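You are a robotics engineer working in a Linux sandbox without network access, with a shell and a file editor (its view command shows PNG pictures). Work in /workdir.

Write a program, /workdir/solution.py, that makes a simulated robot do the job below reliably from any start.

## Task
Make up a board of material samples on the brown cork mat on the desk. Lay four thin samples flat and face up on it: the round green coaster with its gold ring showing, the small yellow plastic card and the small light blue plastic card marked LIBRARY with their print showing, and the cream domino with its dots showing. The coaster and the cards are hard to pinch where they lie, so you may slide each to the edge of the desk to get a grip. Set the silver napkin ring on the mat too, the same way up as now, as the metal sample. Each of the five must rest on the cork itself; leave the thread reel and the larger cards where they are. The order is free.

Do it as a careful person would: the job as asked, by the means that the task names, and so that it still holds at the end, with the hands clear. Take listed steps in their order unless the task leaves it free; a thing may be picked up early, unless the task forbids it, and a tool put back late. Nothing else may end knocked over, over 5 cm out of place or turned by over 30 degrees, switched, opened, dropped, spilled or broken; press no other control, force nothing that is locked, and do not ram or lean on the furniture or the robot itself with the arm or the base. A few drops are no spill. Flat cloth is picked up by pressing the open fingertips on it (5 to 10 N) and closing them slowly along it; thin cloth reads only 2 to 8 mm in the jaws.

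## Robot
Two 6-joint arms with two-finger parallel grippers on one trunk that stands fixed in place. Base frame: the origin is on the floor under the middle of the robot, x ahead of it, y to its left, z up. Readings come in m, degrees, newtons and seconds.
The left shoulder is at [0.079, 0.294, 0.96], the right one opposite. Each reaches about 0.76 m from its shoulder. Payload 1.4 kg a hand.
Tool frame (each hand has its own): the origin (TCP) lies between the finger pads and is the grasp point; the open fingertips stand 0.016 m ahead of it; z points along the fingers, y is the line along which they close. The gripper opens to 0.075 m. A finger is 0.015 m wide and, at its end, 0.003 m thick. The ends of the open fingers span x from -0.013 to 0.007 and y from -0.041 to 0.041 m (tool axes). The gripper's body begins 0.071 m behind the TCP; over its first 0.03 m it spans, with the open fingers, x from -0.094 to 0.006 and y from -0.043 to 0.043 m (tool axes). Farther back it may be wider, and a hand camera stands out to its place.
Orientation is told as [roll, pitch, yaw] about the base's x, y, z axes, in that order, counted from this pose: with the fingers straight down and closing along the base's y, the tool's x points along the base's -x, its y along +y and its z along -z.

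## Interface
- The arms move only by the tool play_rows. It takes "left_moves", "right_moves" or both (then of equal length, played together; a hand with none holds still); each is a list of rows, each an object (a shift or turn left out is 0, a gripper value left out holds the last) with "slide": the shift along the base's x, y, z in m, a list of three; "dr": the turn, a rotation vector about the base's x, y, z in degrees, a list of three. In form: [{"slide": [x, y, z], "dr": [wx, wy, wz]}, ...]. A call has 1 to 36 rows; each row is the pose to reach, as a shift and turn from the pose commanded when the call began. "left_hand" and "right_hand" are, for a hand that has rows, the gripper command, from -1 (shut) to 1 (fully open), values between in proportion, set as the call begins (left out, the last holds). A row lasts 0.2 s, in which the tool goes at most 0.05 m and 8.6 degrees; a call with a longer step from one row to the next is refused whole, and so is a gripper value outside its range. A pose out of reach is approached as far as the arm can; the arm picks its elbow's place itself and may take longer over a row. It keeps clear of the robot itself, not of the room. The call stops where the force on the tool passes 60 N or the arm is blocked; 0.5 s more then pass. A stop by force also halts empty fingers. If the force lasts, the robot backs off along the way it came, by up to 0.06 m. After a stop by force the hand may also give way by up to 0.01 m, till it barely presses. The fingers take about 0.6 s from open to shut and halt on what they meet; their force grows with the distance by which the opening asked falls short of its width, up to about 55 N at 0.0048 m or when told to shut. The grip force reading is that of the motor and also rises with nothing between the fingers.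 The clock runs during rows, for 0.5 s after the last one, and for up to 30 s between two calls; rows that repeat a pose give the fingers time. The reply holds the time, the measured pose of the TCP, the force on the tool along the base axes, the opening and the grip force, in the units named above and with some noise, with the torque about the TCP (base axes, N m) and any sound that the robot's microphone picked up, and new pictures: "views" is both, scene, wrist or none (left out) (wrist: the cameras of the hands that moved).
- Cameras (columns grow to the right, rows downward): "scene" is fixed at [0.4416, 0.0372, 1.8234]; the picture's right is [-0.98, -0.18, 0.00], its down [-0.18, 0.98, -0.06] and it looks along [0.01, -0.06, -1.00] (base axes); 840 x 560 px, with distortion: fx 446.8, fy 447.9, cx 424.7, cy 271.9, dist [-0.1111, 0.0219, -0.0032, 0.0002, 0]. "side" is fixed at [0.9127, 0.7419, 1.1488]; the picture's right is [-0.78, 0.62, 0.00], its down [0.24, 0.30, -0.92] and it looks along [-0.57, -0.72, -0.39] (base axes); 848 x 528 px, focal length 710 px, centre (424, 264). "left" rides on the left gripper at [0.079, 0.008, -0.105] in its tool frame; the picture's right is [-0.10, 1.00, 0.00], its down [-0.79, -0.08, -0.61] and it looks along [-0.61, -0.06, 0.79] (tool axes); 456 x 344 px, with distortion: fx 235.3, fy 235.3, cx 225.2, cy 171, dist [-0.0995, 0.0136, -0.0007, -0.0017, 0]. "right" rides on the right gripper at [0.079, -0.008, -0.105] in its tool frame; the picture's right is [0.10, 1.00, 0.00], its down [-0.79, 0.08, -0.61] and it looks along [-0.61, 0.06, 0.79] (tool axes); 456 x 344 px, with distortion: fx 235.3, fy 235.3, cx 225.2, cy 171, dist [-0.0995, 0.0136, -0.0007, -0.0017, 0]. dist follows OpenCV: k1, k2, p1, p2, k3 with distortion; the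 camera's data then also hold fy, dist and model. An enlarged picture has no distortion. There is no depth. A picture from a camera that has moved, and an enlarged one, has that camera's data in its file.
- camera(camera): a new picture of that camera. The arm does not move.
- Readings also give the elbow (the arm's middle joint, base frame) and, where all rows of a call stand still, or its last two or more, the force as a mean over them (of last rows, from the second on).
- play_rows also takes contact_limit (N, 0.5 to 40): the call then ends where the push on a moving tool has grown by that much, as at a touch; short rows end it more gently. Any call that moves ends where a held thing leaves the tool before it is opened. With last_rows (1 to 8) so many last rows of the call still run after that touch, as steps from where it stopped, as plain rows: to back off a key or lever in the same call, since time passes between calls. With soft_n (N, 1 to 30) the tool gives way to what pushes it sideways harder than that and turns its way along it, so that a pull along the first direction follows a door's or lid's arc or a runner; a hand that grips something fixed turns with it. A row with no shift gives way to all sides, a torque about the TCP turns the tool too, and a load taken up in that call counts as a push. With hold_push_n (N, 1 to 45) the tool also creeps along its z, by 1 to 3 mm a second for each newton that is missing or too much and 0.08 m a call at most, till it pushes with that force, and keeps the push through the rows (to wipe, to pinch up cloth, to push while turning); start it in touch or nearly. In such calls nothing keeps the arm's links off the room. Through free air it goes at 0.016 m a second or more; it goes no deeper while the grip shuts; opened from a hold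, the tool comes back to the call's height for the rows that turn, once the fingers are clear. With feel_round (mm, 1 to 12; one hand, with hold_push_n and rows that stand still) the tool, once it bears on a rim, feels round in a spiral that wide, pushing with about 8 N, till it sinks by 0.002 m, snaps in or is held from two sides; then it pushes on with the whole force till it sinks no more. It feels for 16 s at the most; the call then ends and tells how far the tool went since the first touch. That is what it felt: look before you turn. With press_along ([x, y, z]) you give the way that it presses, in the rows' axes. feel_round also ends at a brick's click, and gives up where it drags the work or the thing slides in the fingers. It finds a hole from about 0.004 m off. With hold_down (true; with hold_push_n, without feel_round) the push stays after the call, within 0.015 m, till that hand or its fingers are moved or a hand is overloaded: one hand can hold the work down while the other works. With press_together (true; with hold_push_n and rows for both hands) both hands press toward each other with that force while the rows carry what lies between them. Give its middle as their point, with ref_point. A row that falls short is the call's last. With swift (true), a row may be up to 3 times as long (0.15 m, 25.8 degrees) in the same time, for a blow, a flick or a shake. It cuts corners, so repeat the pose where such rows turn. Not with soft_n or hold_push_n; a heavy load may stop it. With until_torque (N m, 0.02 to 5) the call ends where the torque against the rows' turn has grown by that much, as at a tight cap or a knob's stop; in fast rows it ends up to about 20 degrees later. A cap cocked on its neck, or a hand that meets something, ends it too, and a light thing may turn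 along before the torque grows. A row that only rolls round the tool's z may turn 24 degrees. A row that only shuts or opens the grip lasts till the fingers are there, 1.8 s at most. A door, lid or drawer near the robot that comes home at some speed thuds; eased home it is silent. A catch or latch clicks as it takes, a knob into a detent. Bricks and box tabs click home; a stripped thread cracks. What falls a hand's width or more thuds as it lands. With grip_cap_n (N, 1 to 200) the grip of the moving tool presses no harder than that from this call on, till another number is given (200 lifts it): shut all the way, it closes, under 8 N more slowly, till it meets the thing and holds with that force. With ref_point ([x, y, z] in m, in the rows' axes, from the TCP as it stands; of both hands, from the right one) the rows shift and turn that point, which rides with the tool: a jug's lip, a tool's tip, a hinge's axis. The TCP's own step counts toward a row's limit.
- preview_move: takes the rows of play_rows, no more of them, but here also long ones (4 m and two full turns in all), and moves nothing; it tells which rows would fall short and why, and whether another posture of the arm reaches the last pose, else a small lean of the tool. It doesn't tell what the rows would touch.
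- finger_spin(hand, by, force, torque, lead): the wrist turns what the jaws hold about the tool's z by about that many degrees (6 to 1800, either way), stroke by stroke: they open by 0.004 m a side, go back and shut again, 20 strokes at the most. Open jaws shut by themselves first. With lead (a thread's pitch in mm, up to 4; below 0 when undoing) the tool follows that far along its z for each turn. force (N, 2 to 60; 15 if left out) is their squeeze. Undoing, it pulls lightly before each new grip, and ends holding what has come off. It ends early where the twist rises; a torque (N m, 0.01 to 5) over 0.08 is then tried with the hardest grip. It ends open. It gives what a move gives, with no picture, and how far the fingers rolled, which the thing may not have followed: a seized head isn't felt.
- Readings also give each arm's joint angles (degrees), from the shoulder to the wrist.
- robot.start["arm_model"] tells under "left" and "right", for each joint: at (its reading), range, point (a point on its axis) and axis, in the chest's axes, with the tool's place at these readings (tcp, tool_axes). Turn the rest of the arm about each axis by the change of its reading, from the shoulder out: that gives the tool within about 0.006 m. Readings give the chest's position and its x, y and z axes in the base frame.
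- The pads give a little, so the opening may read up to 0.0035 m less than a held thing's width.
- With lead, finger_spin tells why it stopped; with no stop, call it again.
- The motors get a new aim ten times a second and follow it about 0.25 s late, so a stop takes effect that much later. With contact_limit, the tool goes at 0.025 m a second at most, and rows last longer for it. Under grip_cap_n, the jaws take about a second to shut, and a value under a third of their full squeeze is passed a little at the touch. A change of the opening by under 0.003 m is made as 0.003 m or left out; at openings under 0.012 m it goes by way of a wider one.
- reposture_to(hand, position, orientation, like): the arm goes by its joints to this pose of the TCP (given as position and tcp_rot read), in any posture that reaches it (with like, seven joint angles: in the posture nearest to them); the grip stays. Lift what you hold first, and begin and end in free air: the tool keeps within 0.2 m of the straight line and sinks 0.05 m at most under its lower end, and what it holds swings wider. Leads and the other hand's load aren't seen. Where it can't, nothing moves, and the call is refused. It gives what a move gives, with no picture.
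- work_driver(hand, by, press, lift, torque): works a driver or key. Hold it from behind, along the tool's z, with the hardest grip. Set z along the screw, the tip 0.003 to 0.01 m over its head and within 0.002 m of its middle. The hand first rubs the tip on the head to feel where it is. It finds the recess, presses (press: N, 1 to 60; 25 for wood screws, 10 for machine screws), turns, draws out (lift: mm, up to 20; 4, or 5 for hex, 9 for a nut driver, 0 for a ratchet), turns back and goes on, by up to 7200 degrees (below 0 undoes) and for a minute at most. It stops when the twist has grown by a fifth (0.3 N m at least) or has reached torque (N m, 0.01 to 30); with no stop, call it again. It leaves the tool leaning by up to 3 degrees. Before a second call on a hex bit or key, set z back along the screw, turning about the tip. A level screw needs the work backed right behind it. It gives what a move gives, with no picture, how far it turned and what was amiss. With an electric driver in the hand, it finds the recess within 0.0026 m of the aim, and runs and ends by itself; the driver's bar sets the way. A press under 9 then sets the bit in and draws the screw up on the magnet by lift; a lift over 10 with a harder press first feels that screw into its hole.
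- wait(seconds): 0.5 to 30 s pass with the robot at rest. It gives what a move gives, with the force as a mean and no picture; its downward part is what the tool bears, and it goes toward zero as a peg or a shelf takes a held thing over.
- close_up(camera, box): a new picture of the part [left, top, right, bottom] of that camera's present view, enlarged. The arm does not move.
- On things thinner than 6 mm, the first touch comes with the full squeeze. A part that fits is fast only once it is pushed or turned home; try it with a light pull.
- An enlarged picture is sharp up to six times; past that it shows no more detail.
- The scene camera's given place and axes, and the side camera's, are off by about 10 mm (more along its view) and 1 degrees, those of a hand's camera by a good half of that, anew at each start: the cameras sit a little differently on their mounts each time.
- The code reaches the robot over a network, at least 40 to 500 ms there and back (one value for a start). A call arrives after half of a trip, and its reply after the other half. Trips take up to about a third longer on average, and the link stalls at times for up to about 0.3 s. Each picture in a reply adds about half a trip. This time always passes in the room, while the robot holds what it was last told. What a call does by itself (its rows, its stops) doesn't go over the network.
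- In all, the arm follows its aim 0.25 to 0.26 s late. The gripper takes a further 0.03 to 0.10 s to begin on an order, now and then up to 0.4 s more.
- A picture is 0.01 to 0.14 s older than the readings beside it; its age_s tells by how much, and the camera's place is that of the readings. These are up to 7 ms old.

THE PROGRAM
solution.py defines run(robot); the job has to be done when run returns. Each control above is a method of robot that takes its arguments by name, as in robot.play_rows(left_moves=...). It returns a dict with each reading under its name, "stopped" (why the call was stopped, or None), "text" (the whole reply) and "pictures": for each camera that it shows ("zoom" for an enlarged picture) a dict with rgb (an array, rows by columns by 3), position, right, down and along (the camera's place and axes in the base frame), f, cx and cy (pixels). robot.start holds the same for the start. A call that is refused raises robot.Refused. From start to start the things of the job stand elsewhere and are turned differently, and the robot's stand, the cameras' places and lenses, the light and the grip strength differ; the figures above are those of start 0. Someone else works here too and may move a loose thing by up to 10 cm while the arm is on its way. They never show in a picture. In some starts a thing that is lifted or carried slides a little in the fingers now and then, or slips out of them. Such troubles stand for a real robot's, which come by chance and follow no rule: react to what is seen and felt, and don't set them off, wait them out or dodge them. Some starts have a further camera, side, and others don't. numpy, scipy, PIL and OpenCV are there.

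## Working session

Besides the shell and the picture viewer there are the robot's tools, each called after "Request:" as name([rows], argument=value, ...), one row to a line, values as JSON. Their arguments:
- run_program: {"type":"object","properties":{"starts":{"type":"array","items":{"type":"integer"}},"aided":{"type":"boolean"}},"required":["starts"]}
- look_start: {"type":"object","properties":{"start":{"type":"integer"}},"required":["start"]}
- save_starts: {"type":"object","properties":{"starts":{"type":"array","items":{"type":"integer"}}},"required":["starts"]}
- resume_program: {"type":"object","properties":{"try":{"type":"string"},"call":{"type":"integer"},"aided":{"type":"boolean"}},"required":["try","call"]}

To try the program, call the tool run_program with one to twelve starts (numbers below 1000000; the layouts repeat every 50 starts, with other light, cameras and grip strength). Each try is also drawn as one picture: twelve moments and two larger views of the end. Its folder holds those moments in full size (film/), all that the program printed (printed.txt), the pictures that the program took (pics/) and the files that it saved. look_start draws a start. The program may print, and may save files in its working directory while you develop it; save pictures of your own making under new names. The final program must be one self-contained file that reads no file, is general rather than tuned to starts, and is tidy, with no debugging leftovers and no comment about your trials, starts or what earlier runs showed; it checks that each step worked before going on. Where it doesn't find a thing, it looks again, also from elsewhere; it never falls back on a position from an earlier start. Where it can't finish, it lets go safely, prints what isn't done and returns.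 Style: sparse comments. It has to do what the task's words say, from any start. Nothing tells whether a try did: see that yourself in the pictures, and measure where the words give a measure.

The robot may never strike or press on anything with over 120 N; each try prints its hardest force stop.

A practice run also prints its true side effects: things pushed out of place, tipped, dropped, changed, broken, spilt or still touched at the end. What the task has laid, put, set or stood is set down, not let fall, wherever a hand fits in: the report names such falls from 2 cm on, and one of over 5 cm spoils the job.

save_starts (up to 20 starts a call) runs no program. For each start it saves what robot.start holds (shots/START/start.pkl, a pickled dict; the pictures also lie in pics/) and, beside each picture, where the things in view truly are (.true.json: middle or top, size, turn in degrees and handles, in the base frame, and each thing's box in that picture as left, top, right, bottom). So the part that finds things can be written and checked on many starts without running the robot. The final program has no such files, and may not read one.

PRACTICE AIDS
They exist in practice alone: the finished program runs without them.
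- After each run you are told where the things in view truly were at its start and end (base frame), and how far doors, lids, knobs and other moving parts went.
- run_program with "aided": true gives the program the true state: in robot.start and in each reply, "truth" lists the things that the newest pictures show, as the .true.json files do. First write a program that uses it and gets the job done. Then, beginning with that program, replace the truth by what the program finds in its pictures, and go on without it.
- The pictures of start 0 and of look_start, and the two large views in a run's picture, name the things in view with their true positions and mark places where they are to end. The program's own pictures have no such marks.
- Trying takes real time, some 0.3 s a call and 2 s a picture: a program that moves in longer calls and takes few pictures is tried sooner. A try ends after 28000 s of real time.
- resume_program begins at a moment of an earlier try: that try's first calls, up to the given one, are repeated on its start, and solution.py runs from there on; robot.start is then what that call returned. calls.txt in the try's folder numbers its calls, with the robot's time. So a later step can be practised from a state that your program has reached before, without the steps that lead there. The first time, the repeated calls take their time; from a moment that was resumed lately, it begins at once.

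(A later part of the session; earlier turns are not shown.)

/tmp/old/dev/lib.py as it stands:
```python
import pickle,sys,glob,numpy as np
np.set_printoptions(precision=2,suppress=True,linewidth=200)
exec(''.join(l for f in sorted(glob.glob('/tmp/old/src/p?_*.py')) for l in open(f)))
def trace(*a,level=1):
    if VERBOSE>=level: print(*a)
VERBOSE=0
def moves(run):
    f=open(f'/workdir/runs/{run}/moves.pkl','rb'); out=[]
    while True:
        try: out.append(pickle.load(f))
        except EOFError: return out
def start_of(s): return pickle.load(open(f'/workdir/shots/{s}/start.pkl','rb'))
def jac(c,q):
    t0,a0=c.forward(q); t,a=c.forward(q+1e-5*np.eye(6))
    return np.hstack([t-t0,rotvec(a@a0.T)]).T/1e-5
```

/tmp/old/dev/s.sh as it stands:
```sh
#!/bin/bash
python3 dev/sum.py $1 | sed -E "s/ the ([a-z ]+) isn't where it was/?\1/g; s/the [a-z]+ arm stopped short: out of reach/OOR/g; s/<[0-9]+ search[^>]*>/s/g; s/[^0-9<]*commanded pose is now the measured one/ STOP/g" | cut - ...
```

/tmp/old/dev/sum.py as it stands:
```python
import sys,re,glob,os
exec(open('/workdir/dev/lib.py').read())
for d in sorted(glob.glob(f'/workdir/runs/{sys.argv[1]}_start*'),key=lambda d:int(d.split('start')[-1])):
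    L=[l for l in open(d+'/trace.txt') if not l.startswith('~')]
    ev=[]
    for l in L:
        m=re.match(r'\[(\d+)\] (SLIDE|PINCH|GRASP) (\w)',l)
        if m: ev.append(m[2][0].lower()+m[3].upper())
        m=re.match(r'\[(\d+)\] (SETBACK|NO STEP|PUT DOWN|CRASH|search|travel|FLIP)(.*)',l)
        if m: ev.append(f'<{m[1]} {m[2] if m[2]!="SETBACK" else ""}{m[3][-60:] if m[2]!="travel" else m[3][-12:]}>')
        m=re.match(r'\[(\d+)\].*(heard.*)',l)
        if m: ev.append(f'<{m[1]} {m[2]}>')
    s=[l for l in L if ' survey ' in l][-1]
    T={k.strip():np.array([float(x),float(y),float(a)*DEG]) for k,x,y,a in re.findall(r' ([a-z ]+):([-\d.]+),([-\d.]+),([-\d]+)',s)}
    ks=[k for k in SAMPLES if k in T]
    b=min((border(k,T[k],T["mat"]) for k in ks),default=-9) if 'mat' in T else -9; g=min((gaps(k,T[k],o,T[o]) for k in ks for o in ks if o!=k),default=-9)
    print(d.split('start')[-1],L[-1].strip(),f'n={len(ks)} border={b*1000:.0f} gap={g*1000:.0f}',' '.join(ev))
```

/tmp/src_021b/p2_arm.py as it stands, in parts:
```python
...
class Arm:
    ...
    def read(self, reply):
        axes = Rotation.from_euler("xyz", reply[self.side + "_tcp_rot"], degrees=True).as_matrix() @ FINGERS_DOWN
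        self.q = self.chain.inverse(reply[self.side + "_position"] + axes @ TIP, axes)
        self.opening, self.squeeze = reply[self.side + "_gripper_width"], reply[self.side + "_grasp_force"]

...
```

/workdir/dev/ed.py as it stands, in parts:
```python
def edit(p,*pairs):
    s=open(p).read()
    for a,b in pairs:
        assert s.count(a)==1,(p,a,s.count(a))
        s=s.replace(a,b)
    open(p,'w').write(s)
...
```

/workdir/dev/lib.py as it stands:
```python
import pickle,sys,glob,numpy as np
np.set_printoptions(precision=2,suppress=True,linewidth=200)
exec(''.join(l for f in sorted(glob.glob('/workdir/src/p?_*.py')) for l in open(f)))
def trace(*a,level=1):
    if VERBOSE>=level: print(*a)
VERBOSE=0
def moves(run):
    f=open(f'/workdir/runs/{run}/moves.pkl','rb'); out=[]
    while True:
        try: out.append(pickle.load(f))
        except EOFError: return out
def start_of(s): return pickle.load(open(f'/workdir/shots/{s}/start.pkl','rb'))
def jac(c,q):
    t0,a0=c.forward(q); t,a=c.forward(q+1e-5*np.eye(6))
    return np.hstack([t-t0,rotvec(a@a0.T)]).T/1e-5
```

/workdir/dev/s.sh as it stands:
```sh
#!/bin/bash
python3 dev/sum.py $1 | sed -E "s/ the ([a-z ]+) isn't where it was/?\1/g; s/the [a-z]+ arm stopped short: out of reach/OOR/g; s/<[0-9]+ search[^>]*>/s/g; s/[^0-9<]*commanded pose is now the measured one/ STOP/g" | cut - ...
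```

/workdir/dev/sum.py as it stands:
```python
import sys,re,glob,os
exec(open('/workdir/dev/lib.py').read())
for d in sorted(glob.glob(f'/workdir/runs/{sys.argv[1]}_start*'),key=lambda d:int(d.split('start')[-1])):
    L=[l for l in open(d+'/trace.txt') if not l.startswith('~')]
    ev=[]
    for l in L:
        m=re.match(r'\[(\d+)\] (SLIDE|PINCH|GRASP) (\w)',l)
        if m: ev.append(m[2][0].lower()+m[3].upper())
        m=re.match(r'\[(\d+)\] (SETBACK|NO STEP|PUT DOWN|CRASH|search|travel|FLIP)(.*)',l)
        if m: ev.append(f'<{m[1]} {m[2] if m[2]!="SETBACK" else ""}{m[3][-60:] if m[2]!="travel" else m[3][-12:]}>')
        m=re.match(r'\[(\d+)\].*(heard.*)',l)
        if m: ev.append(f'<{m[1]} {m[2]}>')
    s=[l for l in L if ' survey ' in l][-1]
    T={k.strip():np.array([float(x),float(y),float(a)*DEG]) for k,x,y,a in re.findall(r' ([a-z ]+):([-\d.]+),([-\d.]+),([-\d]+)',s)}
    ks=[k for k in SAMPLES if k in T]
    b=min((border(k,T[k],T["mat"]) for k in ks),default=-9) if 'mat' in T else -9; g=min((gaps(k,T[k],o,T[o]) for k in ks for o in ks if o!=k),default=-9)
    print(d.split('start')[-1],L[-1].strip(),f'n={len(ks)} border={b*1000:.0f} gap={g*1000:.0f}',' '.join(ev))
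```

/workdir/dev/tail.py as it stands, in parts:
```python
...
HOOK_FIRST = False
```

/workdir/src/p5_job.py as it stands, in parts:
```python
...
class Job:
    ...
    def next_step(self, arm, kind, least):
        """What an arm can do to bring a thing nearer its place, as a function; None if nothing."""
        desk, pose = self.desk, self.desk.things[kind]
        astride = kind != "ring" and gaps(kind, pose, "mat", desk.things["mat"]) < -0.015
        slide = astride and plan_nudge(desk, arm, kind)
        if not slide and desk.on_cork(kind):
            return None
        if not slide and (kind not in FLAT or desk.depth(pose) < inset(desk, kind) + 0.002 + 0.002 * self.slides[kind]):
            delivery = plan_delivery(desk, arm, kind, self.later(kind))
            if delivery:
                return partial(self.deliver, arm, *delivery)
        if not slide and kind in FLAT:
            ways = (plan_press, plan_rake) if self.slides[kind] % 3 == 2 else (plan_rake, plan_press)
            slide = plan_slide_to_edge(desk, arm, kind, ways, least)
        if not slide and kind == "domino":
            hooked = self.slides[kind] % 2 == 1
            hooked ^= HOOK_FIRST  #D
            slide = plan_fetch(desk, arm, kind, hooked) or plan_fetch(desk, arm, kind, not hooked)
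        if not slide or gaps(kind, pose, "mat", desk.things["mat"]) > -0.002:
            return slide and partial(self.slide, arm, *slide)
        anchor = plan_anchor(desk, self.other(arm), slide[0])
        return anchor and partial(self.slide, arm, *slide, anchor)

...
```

```bash
cd /workdir; dev/s.sh 025; for r in runs/025_*; do echo $r; grep -e "SLIDE domino" -e pressed -e survey -e "GRASP domino" -e "TRUE domino" $r/trace.txt | sed -n '/SLIDE domino/,/GRASP domino/p' | sed -E 's/survey.*(domino:[^ ]+).*/\1/' | cut -c1-110; done; python3 dev/rel.py 025 | tail -40
```

```text
100 [233] cpu 44.72 n=5 border=4 gap=5 sC pC sY pY sB pB sD gD gR
126 [263] cpu 51.74 n=5 border=13 gap=14 sC pC sY sY pY sB pB gD gR
139 [236] cpu 47.25 n=5 border=11 gap=21 sC pC sY pY sB pB sD gD gR
150 [286] cpu 56.27 n=5 border=12 gap=10 sC pC sY pY sB <144 ?blue card> sB sB sB pB sD gD gR <260 ?ring> gR
154 [243] cpu 48.78 n=5 border=15 gap=11 sC pC sY pY sB pB sD gD gR
157 [259] cpu 50.23 n=5 border=8 gap=15 sC pC sY pY sB sB pB sD gD gR
158 [243] cpu 48.61 n=5 border=8 gap=21 sC pC sY pY sB pB sD gD gR
176 [232] cpu 47.51 n=5 border=17 gap=14 sC pC sY pY sB pB gD gR
189 [279] cpu 53.91 n=5 border=7 gap=17 sC <67 ?coaster> sC pC sY pY sB pB sD gD gR
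200 [235] cpu 45.14 n=5 border=8 gap=12 sC pC sY pY sB pB sD gD gR
207 [265] cpu 52.85 n=5 border=8 gap=18 sC pC sY sY pY sB sB pB sD gD gR
208 [269] cpu 56.43 n=5 border=15 gap=15 sC pC sY pY sB <140 ?blue card> sB sB pB sD gD gR
runs/025_start100
[178] SLIDE domino right [ 0.6839 -0.1057  0.6239 -0.1057] [ 20.  30. -90.] -1.97 0.0
[183]     TRUE domino (0.706, -0.109, 0.741) 115.0 3
[183] pressed [-2.65  0.12 -5.64]
[184]     TRUE domino (0.655, -0.111, 0.74) 116.0 0
[185]     TRUE domino (0.65, -0.11, 0.74) 116.0 0
[186]     TRUE domino (0.649, -0.11, 0.74) 116.0 0
[192] domino:0.627,-0.107,-64
[192] GRASP domino right 0.048 46.0 -0.9865 [ 15.84 -21.32  45.29  25.83   6.99  -3.  ]
runs/025_start126
runs/025_start139
[176] SLIDE domino right [ 0.7156 -0.1616  0.6556 -0.1616] [ 0. 35. 90.] -2.51 0.0
[181]     TRUE domino (0.718, -0.165, 0.734) 82.0 4
[181] pressed [-3.13 -0.48 -6.31]
[182]     TRUE domino (0.665, -0.166, 0.734) 81.0 0
[183]     TRUE domino (0.662, -0.165, 0.734) 80.0 0
[184]     TRUE domino (0.661, -0.165, 0.734) 80.0 0
[190] domino:0.660,-0.162,-99
[190] GRASP domino right 0.048 46.0 -1.02 [ 16.11 -21.92  47.19  24.92 -17.18  19.23]
runs/025_start150
[222] SLIDE domino right [ 0.6855 -0.1216  0.6255 -0.1216] [ 20.  30. -90.] -1.86 0.0
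[227]     TRUE domino (0.706, -0.109, 0.741) 115.0 7
[227] pressed [-1.36 -0.73 -5.33]
[228]     TRUE domino (0.654, -0.11, 0.74) 116.0 0
[229]     TRUE domino (0.648, -0.109, 0.74) 116.0 0
[230]     TRUE domino (0.647, -0.109, 0.74) 116.0 0
[236] domino:0.628,-0.122,-65
[236] GRASP domino right 0.048 46.0 -0.9681 [ 16.01 -21.73  46.22  25.29   6.64  -2.68]
runs/025_start154
[185] SLIDE domino right [ 0.6712 -0.0712  0.6412 -0.0712] [ 0. 40. 90.] -1.6 0.0
[190] pressed [-4.23 -0.47 -6.15]
[191]     TRUE domino (0.661, -0.075, 0.732) 61.0 0
[192]     TRUE domino (0.658, -0.075, 0.732) 61.0 0
[193]     TRUE domino (0.657, -0.075, 0.732) 61.0 0
[200] domino:0.646,-0.073,-119
[200] GRASP domino right 0.024 44.0 -1.91 [ 14.24 -12.21  26.8   39.7   31.51 -36.71]
runs/025_start157
[201] SLIDE domino right [ 0.7392 -0.1981  0.6792 -0.1981] [-20.  30.  90.] -2.44 0.0
[206] pressed [-2.86  0.14 -6.12]
[207]     TRUE domino (0.667, -0.204, 0.732) 65.0 0
[208]     TRUE domino (0.666, -0.205, 0.732) 65.0 0
[216] domino:0.681,-0.199,-116
[216] GRASP domino right 0.048 46.0 -1.52 [ 14.42 -14.92  32.18  40.39 -27.23  28.47]
runs/025_start158
[184] SLIDE domino right [ 0.7081 -0.02    0.6481 -0.14  ] [ 40.  35. -90.] -2.88 0.0
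[189]     TRUE domino (0.708, -0.028, 0.745) 104.0 3
[189] pressed [-1.76 -2.33 -5.6 ]
[190]     TRUE domino (0.676, -0.083, 0.744) 105.0 0
[191]     TRUE domino (0.653, -0.131, 0.744) 107.0 0
[192]     TRUE domino (0.649, -0.139, 0.744) 107.0 0
[193]     TRUE domino (0.648, -0.139, 0.744) 107.0 0
[200] domino:0.650,-0.131,-74
[200] GRASP domino right 0.048 48.0 -1.15 [ 14.86 -25.21  50.68  24.31   1.26  -1.3 ]
runs/025_start176
runs/025_start189
[216] SLIDE domino right [ 0.732  -0.1785  0.672  -0.1785] [-10.  35.  90.] -2.73 0.0
[221]     TRUE domino (0.718, -0.165, 0.735) 82.0 5
[221] pressed [-2.06  0.6  -6.85]
[222]     TRUE domino (0.666, -0.168, 0.734) 82.0 0
[223]     TRUE domino (0.66, -0.169, 0.734) 82.0 0
[224]     TRUE domino (0.659, -0.169, 0.734) 82.0 0
[232] domino:0.673,-0.180,-99
[232] GRASP domino right 0.048 46.0 -0.9833 [ 15.66 -23.09  49.92  22.87 -16.15  17.8 ]
runs/025_start200
[178] SLIDE domino right [ 0.6983 -0.1203  0.6383 -0.1203] [ 20.  30. -90.] -1.94 0.0
[184]     TRUE domino (0.705, -0.109, 0.74) 115.0 0
[184] pressed [-3.28 -0.78 -5.42]
[185]     TRUE domino (0.656, -0.11, 0.74) 116.0 0
[186]     TRUE domino (0.649, -0.11, 0.74) 116.0 0
[193] domino:0.642,-0.121,-63
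[193] GRASP domino right 0.048 46.0 -0.9873 [ 15.73 -21.36  45.39  25.82   7.55  -3.61]
runs/025_start207
[209] SLIDE domino right [ 0.7295 -0.2077  0.6695 -0.2077] [-10.  30.  90.] -2.46 0.0
[214]     TRUE domino (0.724, -0.204, 0.733) 65.0 4
[214] pressed [-4.09  0.85 -6.21]
[215]     TRUE domino (0.671, -0.205, 0.732) 65.0 0
[216]     TRUE domino (0.669, -0.205, 0.732) 65.0 0
[217]     TRUE domino (0.668, -0.206, 0.732) 65.0 0
[223] domino:0.674,-0.209,-115
[223] GRASP domino right 0.048 44.0 -1.6 [ 14.6  -15.87  35.29  35.8  -27.7   26.67]
runs/025_start208
[210] SLIDE domino right [ 0.7075 -0.0193  0.6475 -0.1393] [20. 35. 90.] -2.82 0.0
[215]     TRUE domino (0.706, -0.029, 0.744) 104.0 0
[215] pressed [-3.24 -2.37 -7.15]
[216]     TRUE domino (0.674, -0.087, 0.744) 101.0 0
[217]     TRUE domino (0.653, -0.134, 0.744) 99.0 0
[218]     TRUE domino (0.649, -0.142, 0.744) 98.0 0
[226] domino:0.649,-0.134,-81
[226] GRASP domino right 0.048 50.0 -1.05 [ 15.68 -23.63  46.46  29.17  -4.06   4.83]
100 c+14+1(+14 h20 r-1) y+6-4(+7 h21 r9) b+4-9(+3 h21 r11) d+1+0 r-6+1
126 c+11+0(+11 h20 r0) y-3-1(+2 h22 r3) b+2-4(+1 h22 r5) d+4-1 r-3+1
139 c-2-1(-4 h20 r4) y+3-3(+1 h22 r-3) b+3-1(+3 h21 r-5) d+2+2 r-2+0
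150 c-3+0(-2 h20 r2) y-14-3(-13 h21 r3) b-3-1(-2 h23 r-2) d+5-4 r-3-1
154 c-7-1(-3 h20 r-2) y+1-6(-1 h19 r2) b-3-1(-2 h22 r-3) d-1-6 r+1+1
157 c+11+0(+11 h20 r-2) y+2+2(-0 h21 r-8) b-1+4(+0 h20 r-6) d-7+1 r-2-3
158 c+9-3(+10 h20 r3) y+4+1(+3 h20 r4) b-5+6(-3 h21 r0) d+4-2 r+0+1
176 c-2-3(-4 h20 r0) y-6+0(-2 h21 r1) b+1+2(-3 h20 r3) d+2+6 r-1+0
189 c+0-1(-2 h20 r3) y-3-2(+2 h22 r-4) b+2+4(+2 h22 r-8) d+5+1 r-2-1
200 c+4+1(+2 h20 r2) y-7-2(-6 h21 r3) b-2-1(+1 h12 r4) d+4-5 r-3-1
207 c-1-3(-1 h23 r-2) y-1+5(+0 h22 r-9) b-1+3(+0 h21 r-6) d+9-2 r+0-1
208 c-9-3(-3 h20 r2) y+2+5(+1 h20 r-1) b+0+0(+0 h20 r1) d+7+0 r-1-1
```

```bash
cd /workdir && python3 - <<'EOF'
exec(open('dev/ed.py').read())
edit('src/p5_job.py',
('''            hooked = self.slides[kind] % 2 == 1
            hooked ^= HOOK_FIRST  #D
''','''            hooked = self.slides[kind] % 2 == 0
'''))
EOF
sed -i '/^HOOK_FIRST/d' dev/tail.py; dev/build.sh dev
```

```text
1913 solution.py
```

Request:
run_program(starts=[110,111,112,113,114,115,116,117,118,119,120,121])

```text
start 110: the program ran to its end; ended at 546 s after 257 calls; force stops 0; side effects: none; picture: runs/026_start110/film.png
truly, at the start (base frame, m): coaster middle [0.584, -0.21, 0.745], turned -42.0 degrees; cork mat middle [0.604, 0.042, 0.746], turned 96.0 degrees; expired card middle [0.59, -0.336, 0.743], turned -48.0 degrees; expired card middle [0.512, 0.304, 0.743], turned -95.0 degrees; domino middle [0.699, -0.141, 0.746], turned 26.0 degrees; napkin ring middle [0.654, 0.407, 0.756], turned -157.0 degrees; rechargeable battery middle [0.734, 0.326, 0.767], turned -87.0 degrees
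truly, at the end (base frame, m): coaster middle [0.656, -0.022, 0.752], turned -12.0 degrees; cork mat middle [0.605, 0.041, 0.746], turned 97.0 degrees; expired card middle [0.565, 0.122, 0.75], turned 25.0 degrees; expired card middle [0.629, 0.066, 0.75], turned -153.0 degrees; domino middle [0.567, -0.052, 0.753], turned 21.0 degrees; napkin ring middle [0.555, 0.013, 0.763], turned -158.0 degrees
truly, parts that move: label printer power button slides from 0 (shut) to 2 (open) mm: -0 at the start, -0 to -0 on the way, -0 at the end; label printer z key slides from 0 (shut) to 2 (open) mm: -0 at the start, -0 to -0 on the way, -0 at the end; label printer x key slides from 0 (shut) to 2 (open) mm: -0 at the start, -0 to -0 on the way, -0 at the end; label printer clear button slides from 0 (shut) to 2 (open) mm: -0 at the start, -0 to -0 on the way, -0 at the end; label printer a key slides from 0 (shut) to 2 (open) mm: -0 at the start, -0 to -0 on the way, -0 at the end; label printer c key slides from 0 (shut) to 2 (open) mm: -0 at the start, -0 to -0 on the way, -0 at the end; label printer s key slides from 0 (shut) to 2 (open) mm: -0 at the start, -0 to -0 on the way, -0 at the end; battery tester test button slides from 0 (shut) to 2 (open) mm: -0 at the start, -0 to -0 on the way, -0 at the end

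start 111: the program ran to its end; ended at 466 s after 218 calls; force stops 0; side effects: none; picture: runs/026_start111/film.png
truly, at the start (base frame, m): coaster middle [0.411, -0.316, 0.732], turned 158.0 degrees; cork mat middle [0.505, 0.03, 0.733], turned -18.0 degrees; expired card middle [0.442, -0.425, 0.73], turned 16.0 degrees; expired card middle [0.526, 0.353, 0.73], turned 26.0 degrees; domino middle [0.593, -0.178, 0.733], turned -73.0 degrees; napkin ring middle [0.617, 0.333, 0.743], turned -86.0 degrees; thread reel middle [0.574, -0.344, 0.752], turned 173.0 degrees
truly, at the end (base frame, m): coaster middle [0.449, 0.02, 0.739], turned 174.0 degrees; cork mat middle [0.505, 0.03, 0.733], turned -18.0 degrees; expired card middle [0.594, 0.041, 0.737], turned 68.0 degrees; expired card middle [0.545, -0.04, 0.737], turned -9.0 degrees; domino middle [0.448, 0.11, 0.74], turned -23.0 degrees; napkin ring middle [0.525, 0.075, 0.75], turned -94.0 degrees; thread reel middle [0.574, -0.344, 0.752], turned 173.0 degrees
truly, parts that move: label printer power button slides from 0 (shut) to 2 (open) mm: -0 at the start, -0 to -0 on the way, -0 at the end; label printer z key slides from 0 (shut) to 2 (open) mm: -0 at the start, -0 to -0 on the way, -0 at the end; label printer clear button slides from 0 (shut) to 2 (open) mm: -0 at the start, -0 to -0 on the way, -0 at the end; label printer x key slides from 0 (shut) to 2 (open) mm: -0 at the start, -0 to -0 on the way, -0 at the end; label printer c key slides from 0 (shut) to 2 (open) mm: -0 at the start, -0 to -0 on the way, -0 at the end; label printer a key slides from 0 (shut) to 2 (open) mm: -0 at the start, -0 to -0 on the way, -0 at the end; label printer v key slides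 from 0 (shut) to 2 (open) mm: -0 at the start, -0 to -0 on the way, -0 at the end; battery tester test button slides from 0 (shut) to 2 (open) mm: -0 at the start, -0 to -0 on the way, -0 at the end

start 112: the program ran to its end; ended at 427 s after 243 calls; force stops 0; side effects: none; picture: runs/026_start112/film.png
truly, at the start (base frame, m): coaster middle [0.544, -0.228, 0.743], turned -74.0 degrees; cork mat middle [0.578, 0.051, 0.743], turned -81.0 degrees; expired card middle [0.522, -0.361, 0.74], turned 22.0 degrees; expired card middle [0.545, 0.284, 0.74], turned -61.0 degrees; domino middle [0.684, -0.244, 0.744], turned -7.0 degrees; napkin ring middle [0.702, 0.234, 0.754], turned 178.0 degrees
truly, at the end (base frame, m): coaster middle [0.621, -0.001, 0.75], turned -24.0 degrees; cork mat middle [0.579, 0.053, 0.743], turned -81.0 degrees; expired card middle [0.523, 0.113, 0.747], turned 86.0 degrees; expired card middle [0.611, 0.118, 0.747], turned -79.0 degrees; domino middle [0.536, 0.032, 0.751], turned 1.0 degrees; napkin ring middle [0.533, -0.043, 0.761], turned -175.0 degrees
truly, parts that move: label printer power button slides from 0 (shut) to 2 (open) mm: -0 at the start, -0 to -0 on the way, -0 at the end; label printer z key slides from 0 (shut) to 2 (open) mm: -0 at the start, -0 to -0 on the way, -0 at the end; label printer clear button slides from 0 (shut) to 2 (open) mm: -0 at the start, -0 to -0 on the way, -0 at the end; label printer x key slides from 0 (shut) to 2 (open) mm: -0 at the start, -0 to -0 on the way, -0 at the end; label printer c key slides from 0 (shut) to 2 (open) mm: -0 at the start, -0 to -0 on the way, -0 at the end; label printer v key slides from 0 (shut) to 2 (open) mm: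 -0 at the start, -0 to -0 on the way, -0 at the end; label printer a key slides from 0 (shut) to 2 (open) mm: -0 at the start, -0 to -0 on the way, -0 at the end; label printer b key slides from 0 (shut) to 2 (open) mm: -0 at the start, -0 to -0 on the way, -0 at the end

start 113: the program ran to its end; ended at 455 s after 217 calls; force stops 0; side effects: none; picture: runs/026_start113/film.png
truly, at the start (base frame, m): coaster middle [0.487, -0.21, 0.735], turned -98.0 degrees; cork mat middle [0.542, 0.013, 0.736], turned -180.0 degrees; expired card middle [0.453, -0.373, 0.733], turned -177.0 degrees; expired card middle [0.531, 0.283, 0.733], turned 164.0 degrees; domino middle [0.644, -0.136, 0.736], turned 155.0 degrees; napkin ring middle [0.637, 0.329, 0.746], turned 27.0 degrees; rechargeable battery middle [0.728, 0.301, 0.757], turned -93.0 degrees
truly, at the end (base frame, m): coaster middle [0.603, -0.015, 0.742], turned -62.0 degrees; cork mat middle [0.543, 0.013, 0.736], turned -180.0 degrees; expired card middle [0.483, -0.031, 0.74], turned -178.0 degrees; expired card middle [0.476, 0.051, 0.74], turned 174.0 degrees; domino middle [0.568, 0.06, 0.743], turned -166.0 degrees; napkin ring middle [0.64, 0.066, 0.753], turned -1.0 degrees
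truly, parts that move: label printer power button slides from 0 (shut) to 2 (open) mm: -0 at the start, -0 to -0 on the way, -0 at the end; label printer z key slides from 0 (shut) to 2 (open) mm: -0 at the start, -0 to -0 on the way, -0 at the end; label printer x key slides from 0 (shut) to 2 (open) mm: -0 at the start, -0 to -0 on the way, -0 at the end; label printer clear button slides from 0 (shut) to 2 (open) mm: -0 at the start, -0 to -0 on the way, -0 at the end; label printer c key slides from 0 (shut) to 2 (open) mm: -0 at the start, -0 to -0 on the way, -0 at the end; label printer print button slides from 0 (shut) to 2 (open) mm: -0 at the start, -0 to -0 on the way, -0 at the end; label printer v key slides from 0 (shut) to 2 (open) mm: -0 at the start, -0 to -0 on the way, -0 at the end; label printer b key slides from 0 (shut) to 2 (open) mm: -0 at the start, -0 to -0 on the way, -0 at the end

start 114: the program ran to its end; ended at 516 s after 231 calls; force stops 0; side effects: none; picture: runs/026_start114/film.png
truly, at the start (base frame, m): coaster middle [0.479, -0.086, 0.731], turned -178.0 degrees; cork mat middle [0.518, 0.091, 0.731], turned -175.0 degrees; expired card middle [0.602, -0.336, 0.728], turned -15.0 degrees; expired card middle [0.488, 0.418, 0.728], turned -22.0 degrees; domino middle [0.612, -0.094, 0.732], turned -5.0 degrees; napkin ring middle [0.512, 0.279, 0.742], turned 117.0 degrees; rechargeable battery middle [0.677, 0.351, 0.752], turned -85.0 degrees; rechargeable battery middle [0.672, 0.401, 0.752], turned -85.0 degrees; thread reel middle [0.655, -0.243, 0.75], turned -175.0 degrees
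truly, at the end (base frame, m): coaster middle [0.513, 0.123, 0.738], turned -131.0 degrees; cork mat middle [0.518, 0.091, 0.731], turned -175.0 degrees; expired card middle [0.596, 0.043, 0.735], turned 9.0 degrees; expired card middle [0.459, 0.042, 0.735], turned -19.0 degrees; domino middle [0.424, 0.132, 0.739], turned 90.0 degrees; napkin ring middle [0.596, 0.154, 0.749], turned 106.0 degrees
truly, parts that move: label printer power button slides from 0 (shut) to 2 (open) mm: -0 at the start, -0 to -0 on the way, -0 at the end; label printer z key slides from 0 (shut) to 2 (open) mm: -0 at the start, -0 to -0 on the way, -0 at the end; label printer x key slides from 0 (shut) to 2 (open) mm: -0 at the start, -0 to -0 on the way, -0 at the end; label printer clear button slides from 0 (shut) to 2 (open) mm: -0 at the start, -0 to -0 on the way, -0 at the end; label printer c key slides from 0 (shut) to 2 (open) mm: -0 at the start, -0 to -0 on the way, -0 at the end; label printer a key slides from 0 (shut) to 2 (open) mm: -0 at the start, -0 to -0 on the way, -0 at the end; label printer v key slides from 0 (shut) to 2 (open) mm: -0 at the start, -0 to -0 on the way, -0 at the end; battery tester test button slides from 0 (shut) to 2 (open) mm: -0 at the start, -0 to -0 on the way, -0 at the end

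start 115: the program ran to its end; ended at 506 s after 270 calls; force stops 0; side effects: none; picture: runs/026_start115/film.png
truly, at the start (base frame, m): coaster middle [0.532, -0.206, 0.73], turned 160.0 degrees; cork mat middle [0.593, 0.035, 0.731], turned -67.0 degrees; expired card middle [0.517, -0.423, 0.728], turned -177.0 degrees; expired card middle [0.554, 0.325, 0.728], turned -40.0 degrees; domino middle [0.62, -0.164, 0.731], turned 85.0 degrees; napkin ring middle [0.729, 0.313, 0.741], turned -76.0 degrees
truly, at the end (base frame, m): coaster middle [0.585, -0.037, 0.737], turned 169.0 degrees; cork mat middle [0.592, 0.037, 0.731], turned -68.0 degrees; expired card middle [0.548, 0.048, 0.735], turned -156.0 degrees; expired card middle [0.608, 0.115, 0.735], turned -47.0 degrees; domino middle [0.515, 0.107, 0.738], turned 113.0 degrees; napkin ring middle [0.656, 0.029, 0.748], turned -98.0 degrees
truly, parts that move: battery tester test button slides from 0 (shut) to 2 (open) mm: -0 at the start, -0 to -0 on the way, -0 at the end; label printer power button slides from 0 (shut) to 2 (open) mm: -0 at the start, -0 to -0 on the way, -0 at the end; label printer z key slides from 0 (shut) to 2 (open) mm: -0 at the start, -0 to -0 on the way, -0 at the end; label printer a key slides from 0 (shut) to 2 (open) mm: -0 at the start, -0 to -0 on the way, -0 at the end; label printer clear button slides from 0 (shut) to 2 (open) mm: -0 at the start, -0 to -0 on the way, -0 at the end; label printer x key slides from 0 (shut) to 2 (open) mm: -0 at the start, -0 to -0 on the way, -0 at the end; label printer c key slides from 0 (shut) to 2 (open) mm: -0 at the start, -0 to -0 on the way, -0 at the end; label printer v key slides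 from 0 (shut) to 2 (open) mm: -0 at the start, -0 to -0 on the way, -0 at the end
Looking again: the blue card isn't where it was.
Looking again: the ring isn't where it was.

start 116: the program ran to its end; ended at 514 s after 294 calls; force stops 0; side effects: none; picture: runs/026_start116/film.png
truly, at the start (base frame, m): coaster middle [0.489, -0.111, 0.734], turned -27.0 degrees; cork mat middle [0.5, 0.085, 0.734], turned 13.0 degrees; expired card middle [0.538, -0.345, 0.731], turned -150.0 degrees; expired card middle [0.46, 0.402, 0.731], turned -131.0 degrees; domino middle [0.641, -0.189, 0.735], turned 59.0 degrees; napkin ring middle [0.58, 0.289, 0.745], turned -121.0 degrees; rechargeable battery middle [0.669, 0.332, 0.755], turned -89.0 degrees; rechargeable battery middle [0.668, 0.382, 0.755], turned -89.0 degrees; mobile phone middle [0.728, 0.213, 0.735], turned -89.0 degrees; rechargeable battery middle [0.714, 0.333, 0.755], turned -89.0 degrees; label printer power button middle [0.698, -0.058, 0.763], slid to -0.0 (shut 0.0, open 0.002); blunt pencil middle [0.742, 0.093, 0.734], turned -175.0 degrees; blunt pencil middle [0.743, 0.043, 0.734], turned 178.0 degrees
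truly, at the end (base frame, m): coaster middle [0.457, 0.105, 0.741], turned -2.0 degrees; cork mat middle [0.5, 0.085, 0.734], turned 13.0 degrees; expired card middle [0.577, 0.066, 0.738], turned -155.0 degrees; expired card middle [0.56, 0.146, 0.738], turned -158.0 degrees; domino middle [0.496, 0.029, 0.742], turned 22.0 degrees; napkin ring middle [0.422, 0.014, 0.752], turned -116.0 degrees
truly, parts that move: label printer power button slides from 0 (shut) to 2 (open) mm: -0 at the start, -0 to -0 on the way, -0 at the end; label printer z key slides from 0 (shut) to 2 (open) mm: -0 at the start, -0 to -0 on the way, -0 at the end; label printer x key slides from 0 (shut) to 2 (open) mm: -0 at the start, -0 to -0 on the way, -0 at the end; label printer clear button slides from 0 (shut) to 2 (open) mm: -0 at the start, -0 to -0 on the way, -0 at the end; label printer a key slides from 0 (shut) to 2 (open) mm: -0 at the start, -0 to -0 on the way, -0 at the end; label printer c key slides from 0 (shut) to 2 (open) mm: -0 at the start, -0 to -0 on the way, -0 at the end; battery tester test button slides from 0 (shut) to 2 (open) mm: -0 at the start, -0 to -0 on the way, -0 at the end; label printer v key slides from 0 (shut) to 2 (open) mm: -0 at the start, -0 to -0 on the way, -0 at the end
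Looking again: the domino isn't where it was.

start 117: the program ran to its end; ended at 521 s after 217 calls; force stops 0; side effects: none; picture: runs/026_start117/film.png
truly, at the start (base frame, m): coaster middle [0.614, -0.135, 0.729], turned -41.0 degrees; cork mat middle [0.577, 0.094, 0.729], turned 25.0 degrees; expired card middle [0.552, -0.355, 0.726], turned 140.0 degrees; expired card middle [0.579, 0.433, 0.726], turned -117.0 degrees; domino middle [0.648, -0.249, 0.73], turned 147.0 degrees; napkin ring middle [0.67, 0.326, 0.74], turned 35.0 degrees
truly, at the end (base frame, m): coaster middle [0.519, 0.099, 0.736], turned -8.0 degrees; cork mat middle [0.577, 0.094, 0.729], turned 25.0 degrees; expired card middle [0.647, 0.077, 0.733], turned -149.0 degrees; expired card middle [0.62, 0.164, 0.733], turned -154.0 degrees; domino middle [0.575, 0.034, 0.737], turned -152.0 degrees; napkin ring middle [0.517, 0.009, 0.747], turned 28.0 degrees
truly, parts that move: battery tester test button slides from 0 (shut) to 2 (open) mm: -0 at the start, -0 to -0 on the way, -0 at the end; laminator power switch turns from 0 (shut) to 20 (open) degrees: -0 at the start, -0 to -0 on the way, -0 at the end; label printer power button slides from 0 (shut) to 2 (open) mm: -0 at the start, -0 to -0 on the way, -0 at the end; label printer z key slides from 0 (shut) to 2 (open) mm: -0 at the start, -0 to -0 on the way, -0 at the end; label printer a key slides from 0 (shut) to 2 (open) mm: -0 at the start, -0 to -0 on the way, -0 at the end; label printer x key slides from 0 (shut) to 2 (open) mm: -0 at the start, -0 to -0 on the way, -0 at the end; label printer s key slides from 0 (shut) to 2 (open) mm: -0 at the start, -0 to -0 on the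 way, -0 at the end; label printer clear button slides from 0 (shut) to 2 (open) mm: -0 at the start, -0 to -0 on the way, -0 at the end

start 118: the program ran to its end; ended at 434 s after 241 calls; force stops 0; side effects: none; picture: runs/026_start118/film.png
truly, at the start (base frame, m): coaster middle [0.513, -0.241, 0.733], turned -176.0 degrees; cork mat middle [0.605, -0.025, 0.734], turned 68.0 degrees; expired card middle [0.532, -0.494, 0.731], turned 71.0 degrees; expired card middle [0.608, 0.297, 0.731], turned 78.0 degrees; domino middle [0.622, -0.306, 0.734], turned -93.0 degrees; napkin ring middle [0.674, 0.251, 0.744], turned -96.0 degrees; thread reel middle [0.662, -0.389, 0.753], turned 174.0 degrees
truly, at the end (base frame, m): coaster middle [0.604, -0.093, 0.74], turned -173.0 degrees; cork mat middle [0.608, -0.022, 0.734], turned 68.0 degrees; expired card middle [0.658, 0.013, 0.738], turned 54.0 degrees; expired card middle [0.591, 0.055, 0.738], turned 60.0 degrees; domino middle [0.52, -0.082, 0.741], turned -112.0 degrees; napkin ring middle [0.55, -0.016, 0.751], turned -97.0 degrees
truly, parts that move: battery tester test button slides from 0 (shut) to 2 (open) mm: -0 at the start, -0 to -0 on the way, -0 at the end; label printer power button slides from 0 (shut) to 2 (open) mm: -0 at the start, -0 to -0 on the way, -0 at the end; laminator power switch turns from 0 (shut) to 20 (open) degrees: -0 at the start, -0 to -0 on the way, -0 at the end; label printer z key slides from 0 (shut) to 2 (open) mm: -0 at the start, -0 to -0 on the way, -0 at the end; label printer x key slides from 0 (shut) to 2 (open) mm: -0 at the start, -0 to -0 on the way, -0 at the end; label printer a key slides from 0 (shut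) to 2 (open) mm: -0 at the start, -0 to -0 on the way, -0 at the end; label printer clear button slides from 0 (shut) to 2 (open) mm: -0 at the start, -0 to -0 on the way, -0 at the end; label printer c key slides from 0 (shut) to 2 (open) mm: -0 at the start, -0 to -0 on the way, -0 at the end
Looking again: the domino isn't where it was.

start 119: the program ran to its end; ended at 499 s after 232 calls; force stops 0; side effects: none; picture: runs/026_start119/film.png
truly, at the start (base frame, m): coaster middle [0.593, -0.183, 0.739], turned 5.0 degrees; cork mat middle [0.575, 0.05, 0.74], turned 172.0 degrees; expired card middle [0.552, -0.392, 0.737], turned -152.0 degrees; expired card middle [0.507, 0.379, 0.737], turned 158.0 degrees; domino middle [0.695, -0.124, 0.74], turned -8.0 degrees; napkin ring middle [0.621, 0.346, 0.75], turned 56.0 degrees; rechargeable battery middle [0.762, 0.303, 0.761], turned -94.0 degrees; thread reel middle [0.648, -0.28, 0.759], turned 176.0 degrees
truly, at the end (base frame, m): coaster middle [0.636, 0.01, 0.746], turned 54.0 degrees; cork mat middle [0.575, 0.05, 0.74], turned 172.0 degrees; expired card middle [0.483, 0.019, 0.744], turned -100.0 degrees; expired card middle [0.514, 0.107, 0.744], turned 172.0 degrees; domino middle [0.546, 0.018, 0.747], turned 81.0 degrees; napkin ring middle [0.596, 0.098, 0.757], turned 36.0 degrees
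truly, parts that move: label printer power button slides from 0 (shut) to 2 (open) mm: -0 at the start, -0 to -0 on the way, -0 at the end; label printer z key slides from 0 (shut) to 2 (open) mm: -0 at the start, -0 to -0 on the way, -0 at the end; label printer x key slides from 0 (shut) to 2 (open) mm: -0 at the start, -0 to -0 on the way, -0 at the end; label printer clear button slides from 0 (shut) to 2 (open) mm: -0 at the start, -0 to -0 on the way, -0 at the end; battery tester test button slides from 0 (shut) to 2 (open) mm: -0 at the start, -0 to -0 on the way, -0 at the end; label printer c key slides from 0 (shut) to 2 (open) mm: -0 at the start, -0 to -0 on the way, -0 at the end; label printer v key slides from 0 (shut) to 2 (open) mm: -0 at the start, -0 to -0 on the way, -0 at the end; label printer b key slides from 0 (shut) to 2 (open) mm: -0 at the start, -0 to -0 on the way, -0 at the end

start 120: the program ran to its end; ended at 436 s after 238 calls; force stops 0; side effects: none; picture: runs/026_start120/film.png
truly, at the start (base frame, m): coaster middle [0.549, -0.171, 0.739], turned 153.0 degrees; cork mat middle [0.542, 0.095, 0.739], turned 75.0 degrees; expired card middle [0.471, -0.319, 0.736], turned 173.0 degrees; expired card middle [0.469, 0.42, 0.736], turned -151.0 degrees; domino middle [0.674, -0.194, 0.74], turned -140.0 degrees; napkin ring middle [0.632, 0.398, 0.75], turned -118.0 degrees; rechargeable battery middle [0.716, 0.322, 0.76], turned -89.0 degrees; rechargeable battery middle [0.715, 0.372, 0.76], turned -89.0 degrees; rechargeable battery middle [0.761, 0.323, 0.76], turned -89.0 degrees; mobile phone middle [0.774, 0.203, 0.74], turned -89.0 degrees; rechargeable battery middle [0.76, 0.373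, 0.76], turned -89.0 degrees; thread reel middle [0.649, -0.269, 0.758], turned -179.0 degrees; laminating pouch middle [0.729, 0.472, 0.736], turned -89.0 degrees; blunt pencil middle [0.786, 0.083, 0.739], turned -175.0 degrees
truly, at the end (base frame, m): coaster middle [0.554, 0.018, 0.746], turned 173.0 degrees; cork mat middle [0.542, 0.095, 0.739], turned 75.0 degrees; expired card middle [0.526, 0.111, 0.743], turned 173.0 degrees; expired card middle [0.522, 0.184, 0.743], turned -179.0 degrees; domino middle [0.467, 0.024, 0.747], turned -106.0 degrees; napkin ring middle [0.607, 0.165, 0.757], turned -124.0 degrees
truly, parts that move: label printer power button slides from 0 (shut) to 2 (open) mm: -0 at the start, -0 to -0 on the way, -0 at the end; label printer z key slides from 0 (shut) to 2 (open) mm: -0 at the start, -0 to -0 on the way, -0 at the end; label printer x key slides from 0 (shut) to 2 (open) mm: -0 at the start, -0 to -0 on the way, -0 at the end; label printer a key slides from 0 (shut) to 2 (open) mm: -0 at the start, -0 to -0 on the way, -0 at the end; label printer clear button slides from 0 (shut) to 2 (open) mm: -0 at the start, -0 to -0 on the way, -0 at the end; label printer c key slides from 0 (shut) to 2 (open) mm: -0 at the start, -0 to -0 on the way, -0 at the end; label printer v key slides from 0 (shut) to 2 (open) mm: -0 at the start, -0 to -0 on the way, -0 at the end; label printer b key slides from 0 (shut) to 2 (open) mm: -0 at the start, -0 to -0 on the way, -0 at the end

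start 121: the program ran to its end; ended at 464 s after 239 calls; force stops 0; side effects: none; picture: runs/026_start121/film.png
truly, at the start (base frame, m): coaster middle [0.475, -0.272, 0.728], turned 91.0 degrees; cork mat middle [0.501, -0.018, 0.729], turned -89.0 degrees; expired card middle [0.535, -0.437, 0.726], turned 70.0 degrees; expired card middle [0.483, 0.354, 0.726], turned -148.0 degrees; domino middle [0.573, -0.228, 0.729], turned -85.0 degrees; napkin ring middle [0.62, 0.264, 0.739], turned -34.0 degrees; thread reel middle [0.646, -0.295, 0.748], turned -179.0 degrees; rechargeable battery middle [0.709, 0.296, 0.75], turned -89.0 degrees; rechargeable battery middle [0.708, 0.346, 0.75], turned -89.0 degrees; label printer clear button middle [0.738, -0.174, 0.758], slid to -0.0 (shut 0.0, open 0.002); label printer print button middle [0.739, -0.244, 0.758], slid to -0.0 (shut 0.0, open 0.002); label printer power button middle [0.736, -0.094, 0.758], slid to -0.0 (shut 0.0, open 0.002); mobile phone middle [0.767, 0.177, 0.73], turned -89.0 degrees
truly, at the end (base frame, m): coaster middle [0.47, -0.087, 0.735], turned 95.0 degrees; cork mat middle [0.502, -0.017, 0.729], turned -89.0 degrees; expired card middle [0.449, 0.033, 0.733], turned 91.0 degrees; expired card middle [0.531, 0.066, 0.733], turned -173.0 degrees; domino middle [0.555, -0.096, 0.736], turned -90.0 degrees; napkin ring middle [0.536, -0.01, 0.746], turned -57.0 degrees
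truly, parts that move: label printer clear button slides from 0 (shut) to 2 (open) mm: -0 at the start, -0 to -0 on the way, -0 at the end; label printer print button slides from 0 (shut) to 2 (open) mm: -0 at the start, -0 to -0 on the way, -0 at the end; label printer power button slides from 0 (shut) to 2 (open) mm: -0 at the start, -0 to -0 on the way, -0 at the end; label printer z key slides from 0 (shut) to 2 (open) mm: -0 at the start, -0 to -0 on the way, -0 at the end; label printer x key slides from 0 (shut) to 2 (open) mm: -0 at the start, -0 to -0 on the way, -0 at the end; battery tester test button slides from 0 (shut) to 2 (open) mm: -0 at the start, -0 to -0 on the way, -0 at the end; laminator power switch turns from 0 (shut) to 20 (open) degrees: 0 at the start, 0 to 0 on the way, 0 at the end; label printer c key slides from 0 (shut) to 2 (open) mm: -0 at the start, -0 to -0 on the way, -0 at the end
```

```bash
cd /workdir; dev/s.sh 026
```

```text
110 [257] cpu 51.04 n=5 border=3 gap=17 sC pC sY sY pY sB pB gD gR
111 [218] cpu 46.02 n=5 border=7 gap=15 <51 NO STEP coaster right 0.0> sY pY sC pC sB pB gD gR
112 [243] cpu 49.27 n=5 border=11 gap=17 sC pC sY pY sB pB gD gR
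113 [217] cpu 44.76 n=5 border=9 gap=18 sC pC sY pY sB pB gD gR
114 [231] cpu 46.54 n=5 border=9 gap=18 sC pC sY pY sB pB gD gR
115 [270] cpu 55.27 n=5 border=10 gap=14 sC pC sY pY sB <142 ?blue card> sB sB sB pB gD gR <242 ?ring> gR
116 [294] cpu 62.86 n=5 border=11 gap=20 sC pC sY sY sY pY sB sB pB gD <244 ?domino> gD gR
117 [217] cpu 43.64 n=5 border=17 gap=16 sC pC sY pY sB pB gD gR
118 [241] cpu 51.86 n=5 border=15 gap=17 sC pC sY pY sB pB gD <192 ?domino> gD gR
119 [232] cpu 52.93 n=5 border=9 gap=17 sC pC sY sY pY sB pB gD gR
120 [238] cpu 44.49 n=5 border=4 gap=14 sC pC sY pY sB pB gD gR
121 [239] cpu 44.89 n=5 border=13 gap=12 sC pC sC sY pY sB pB gD gR
```

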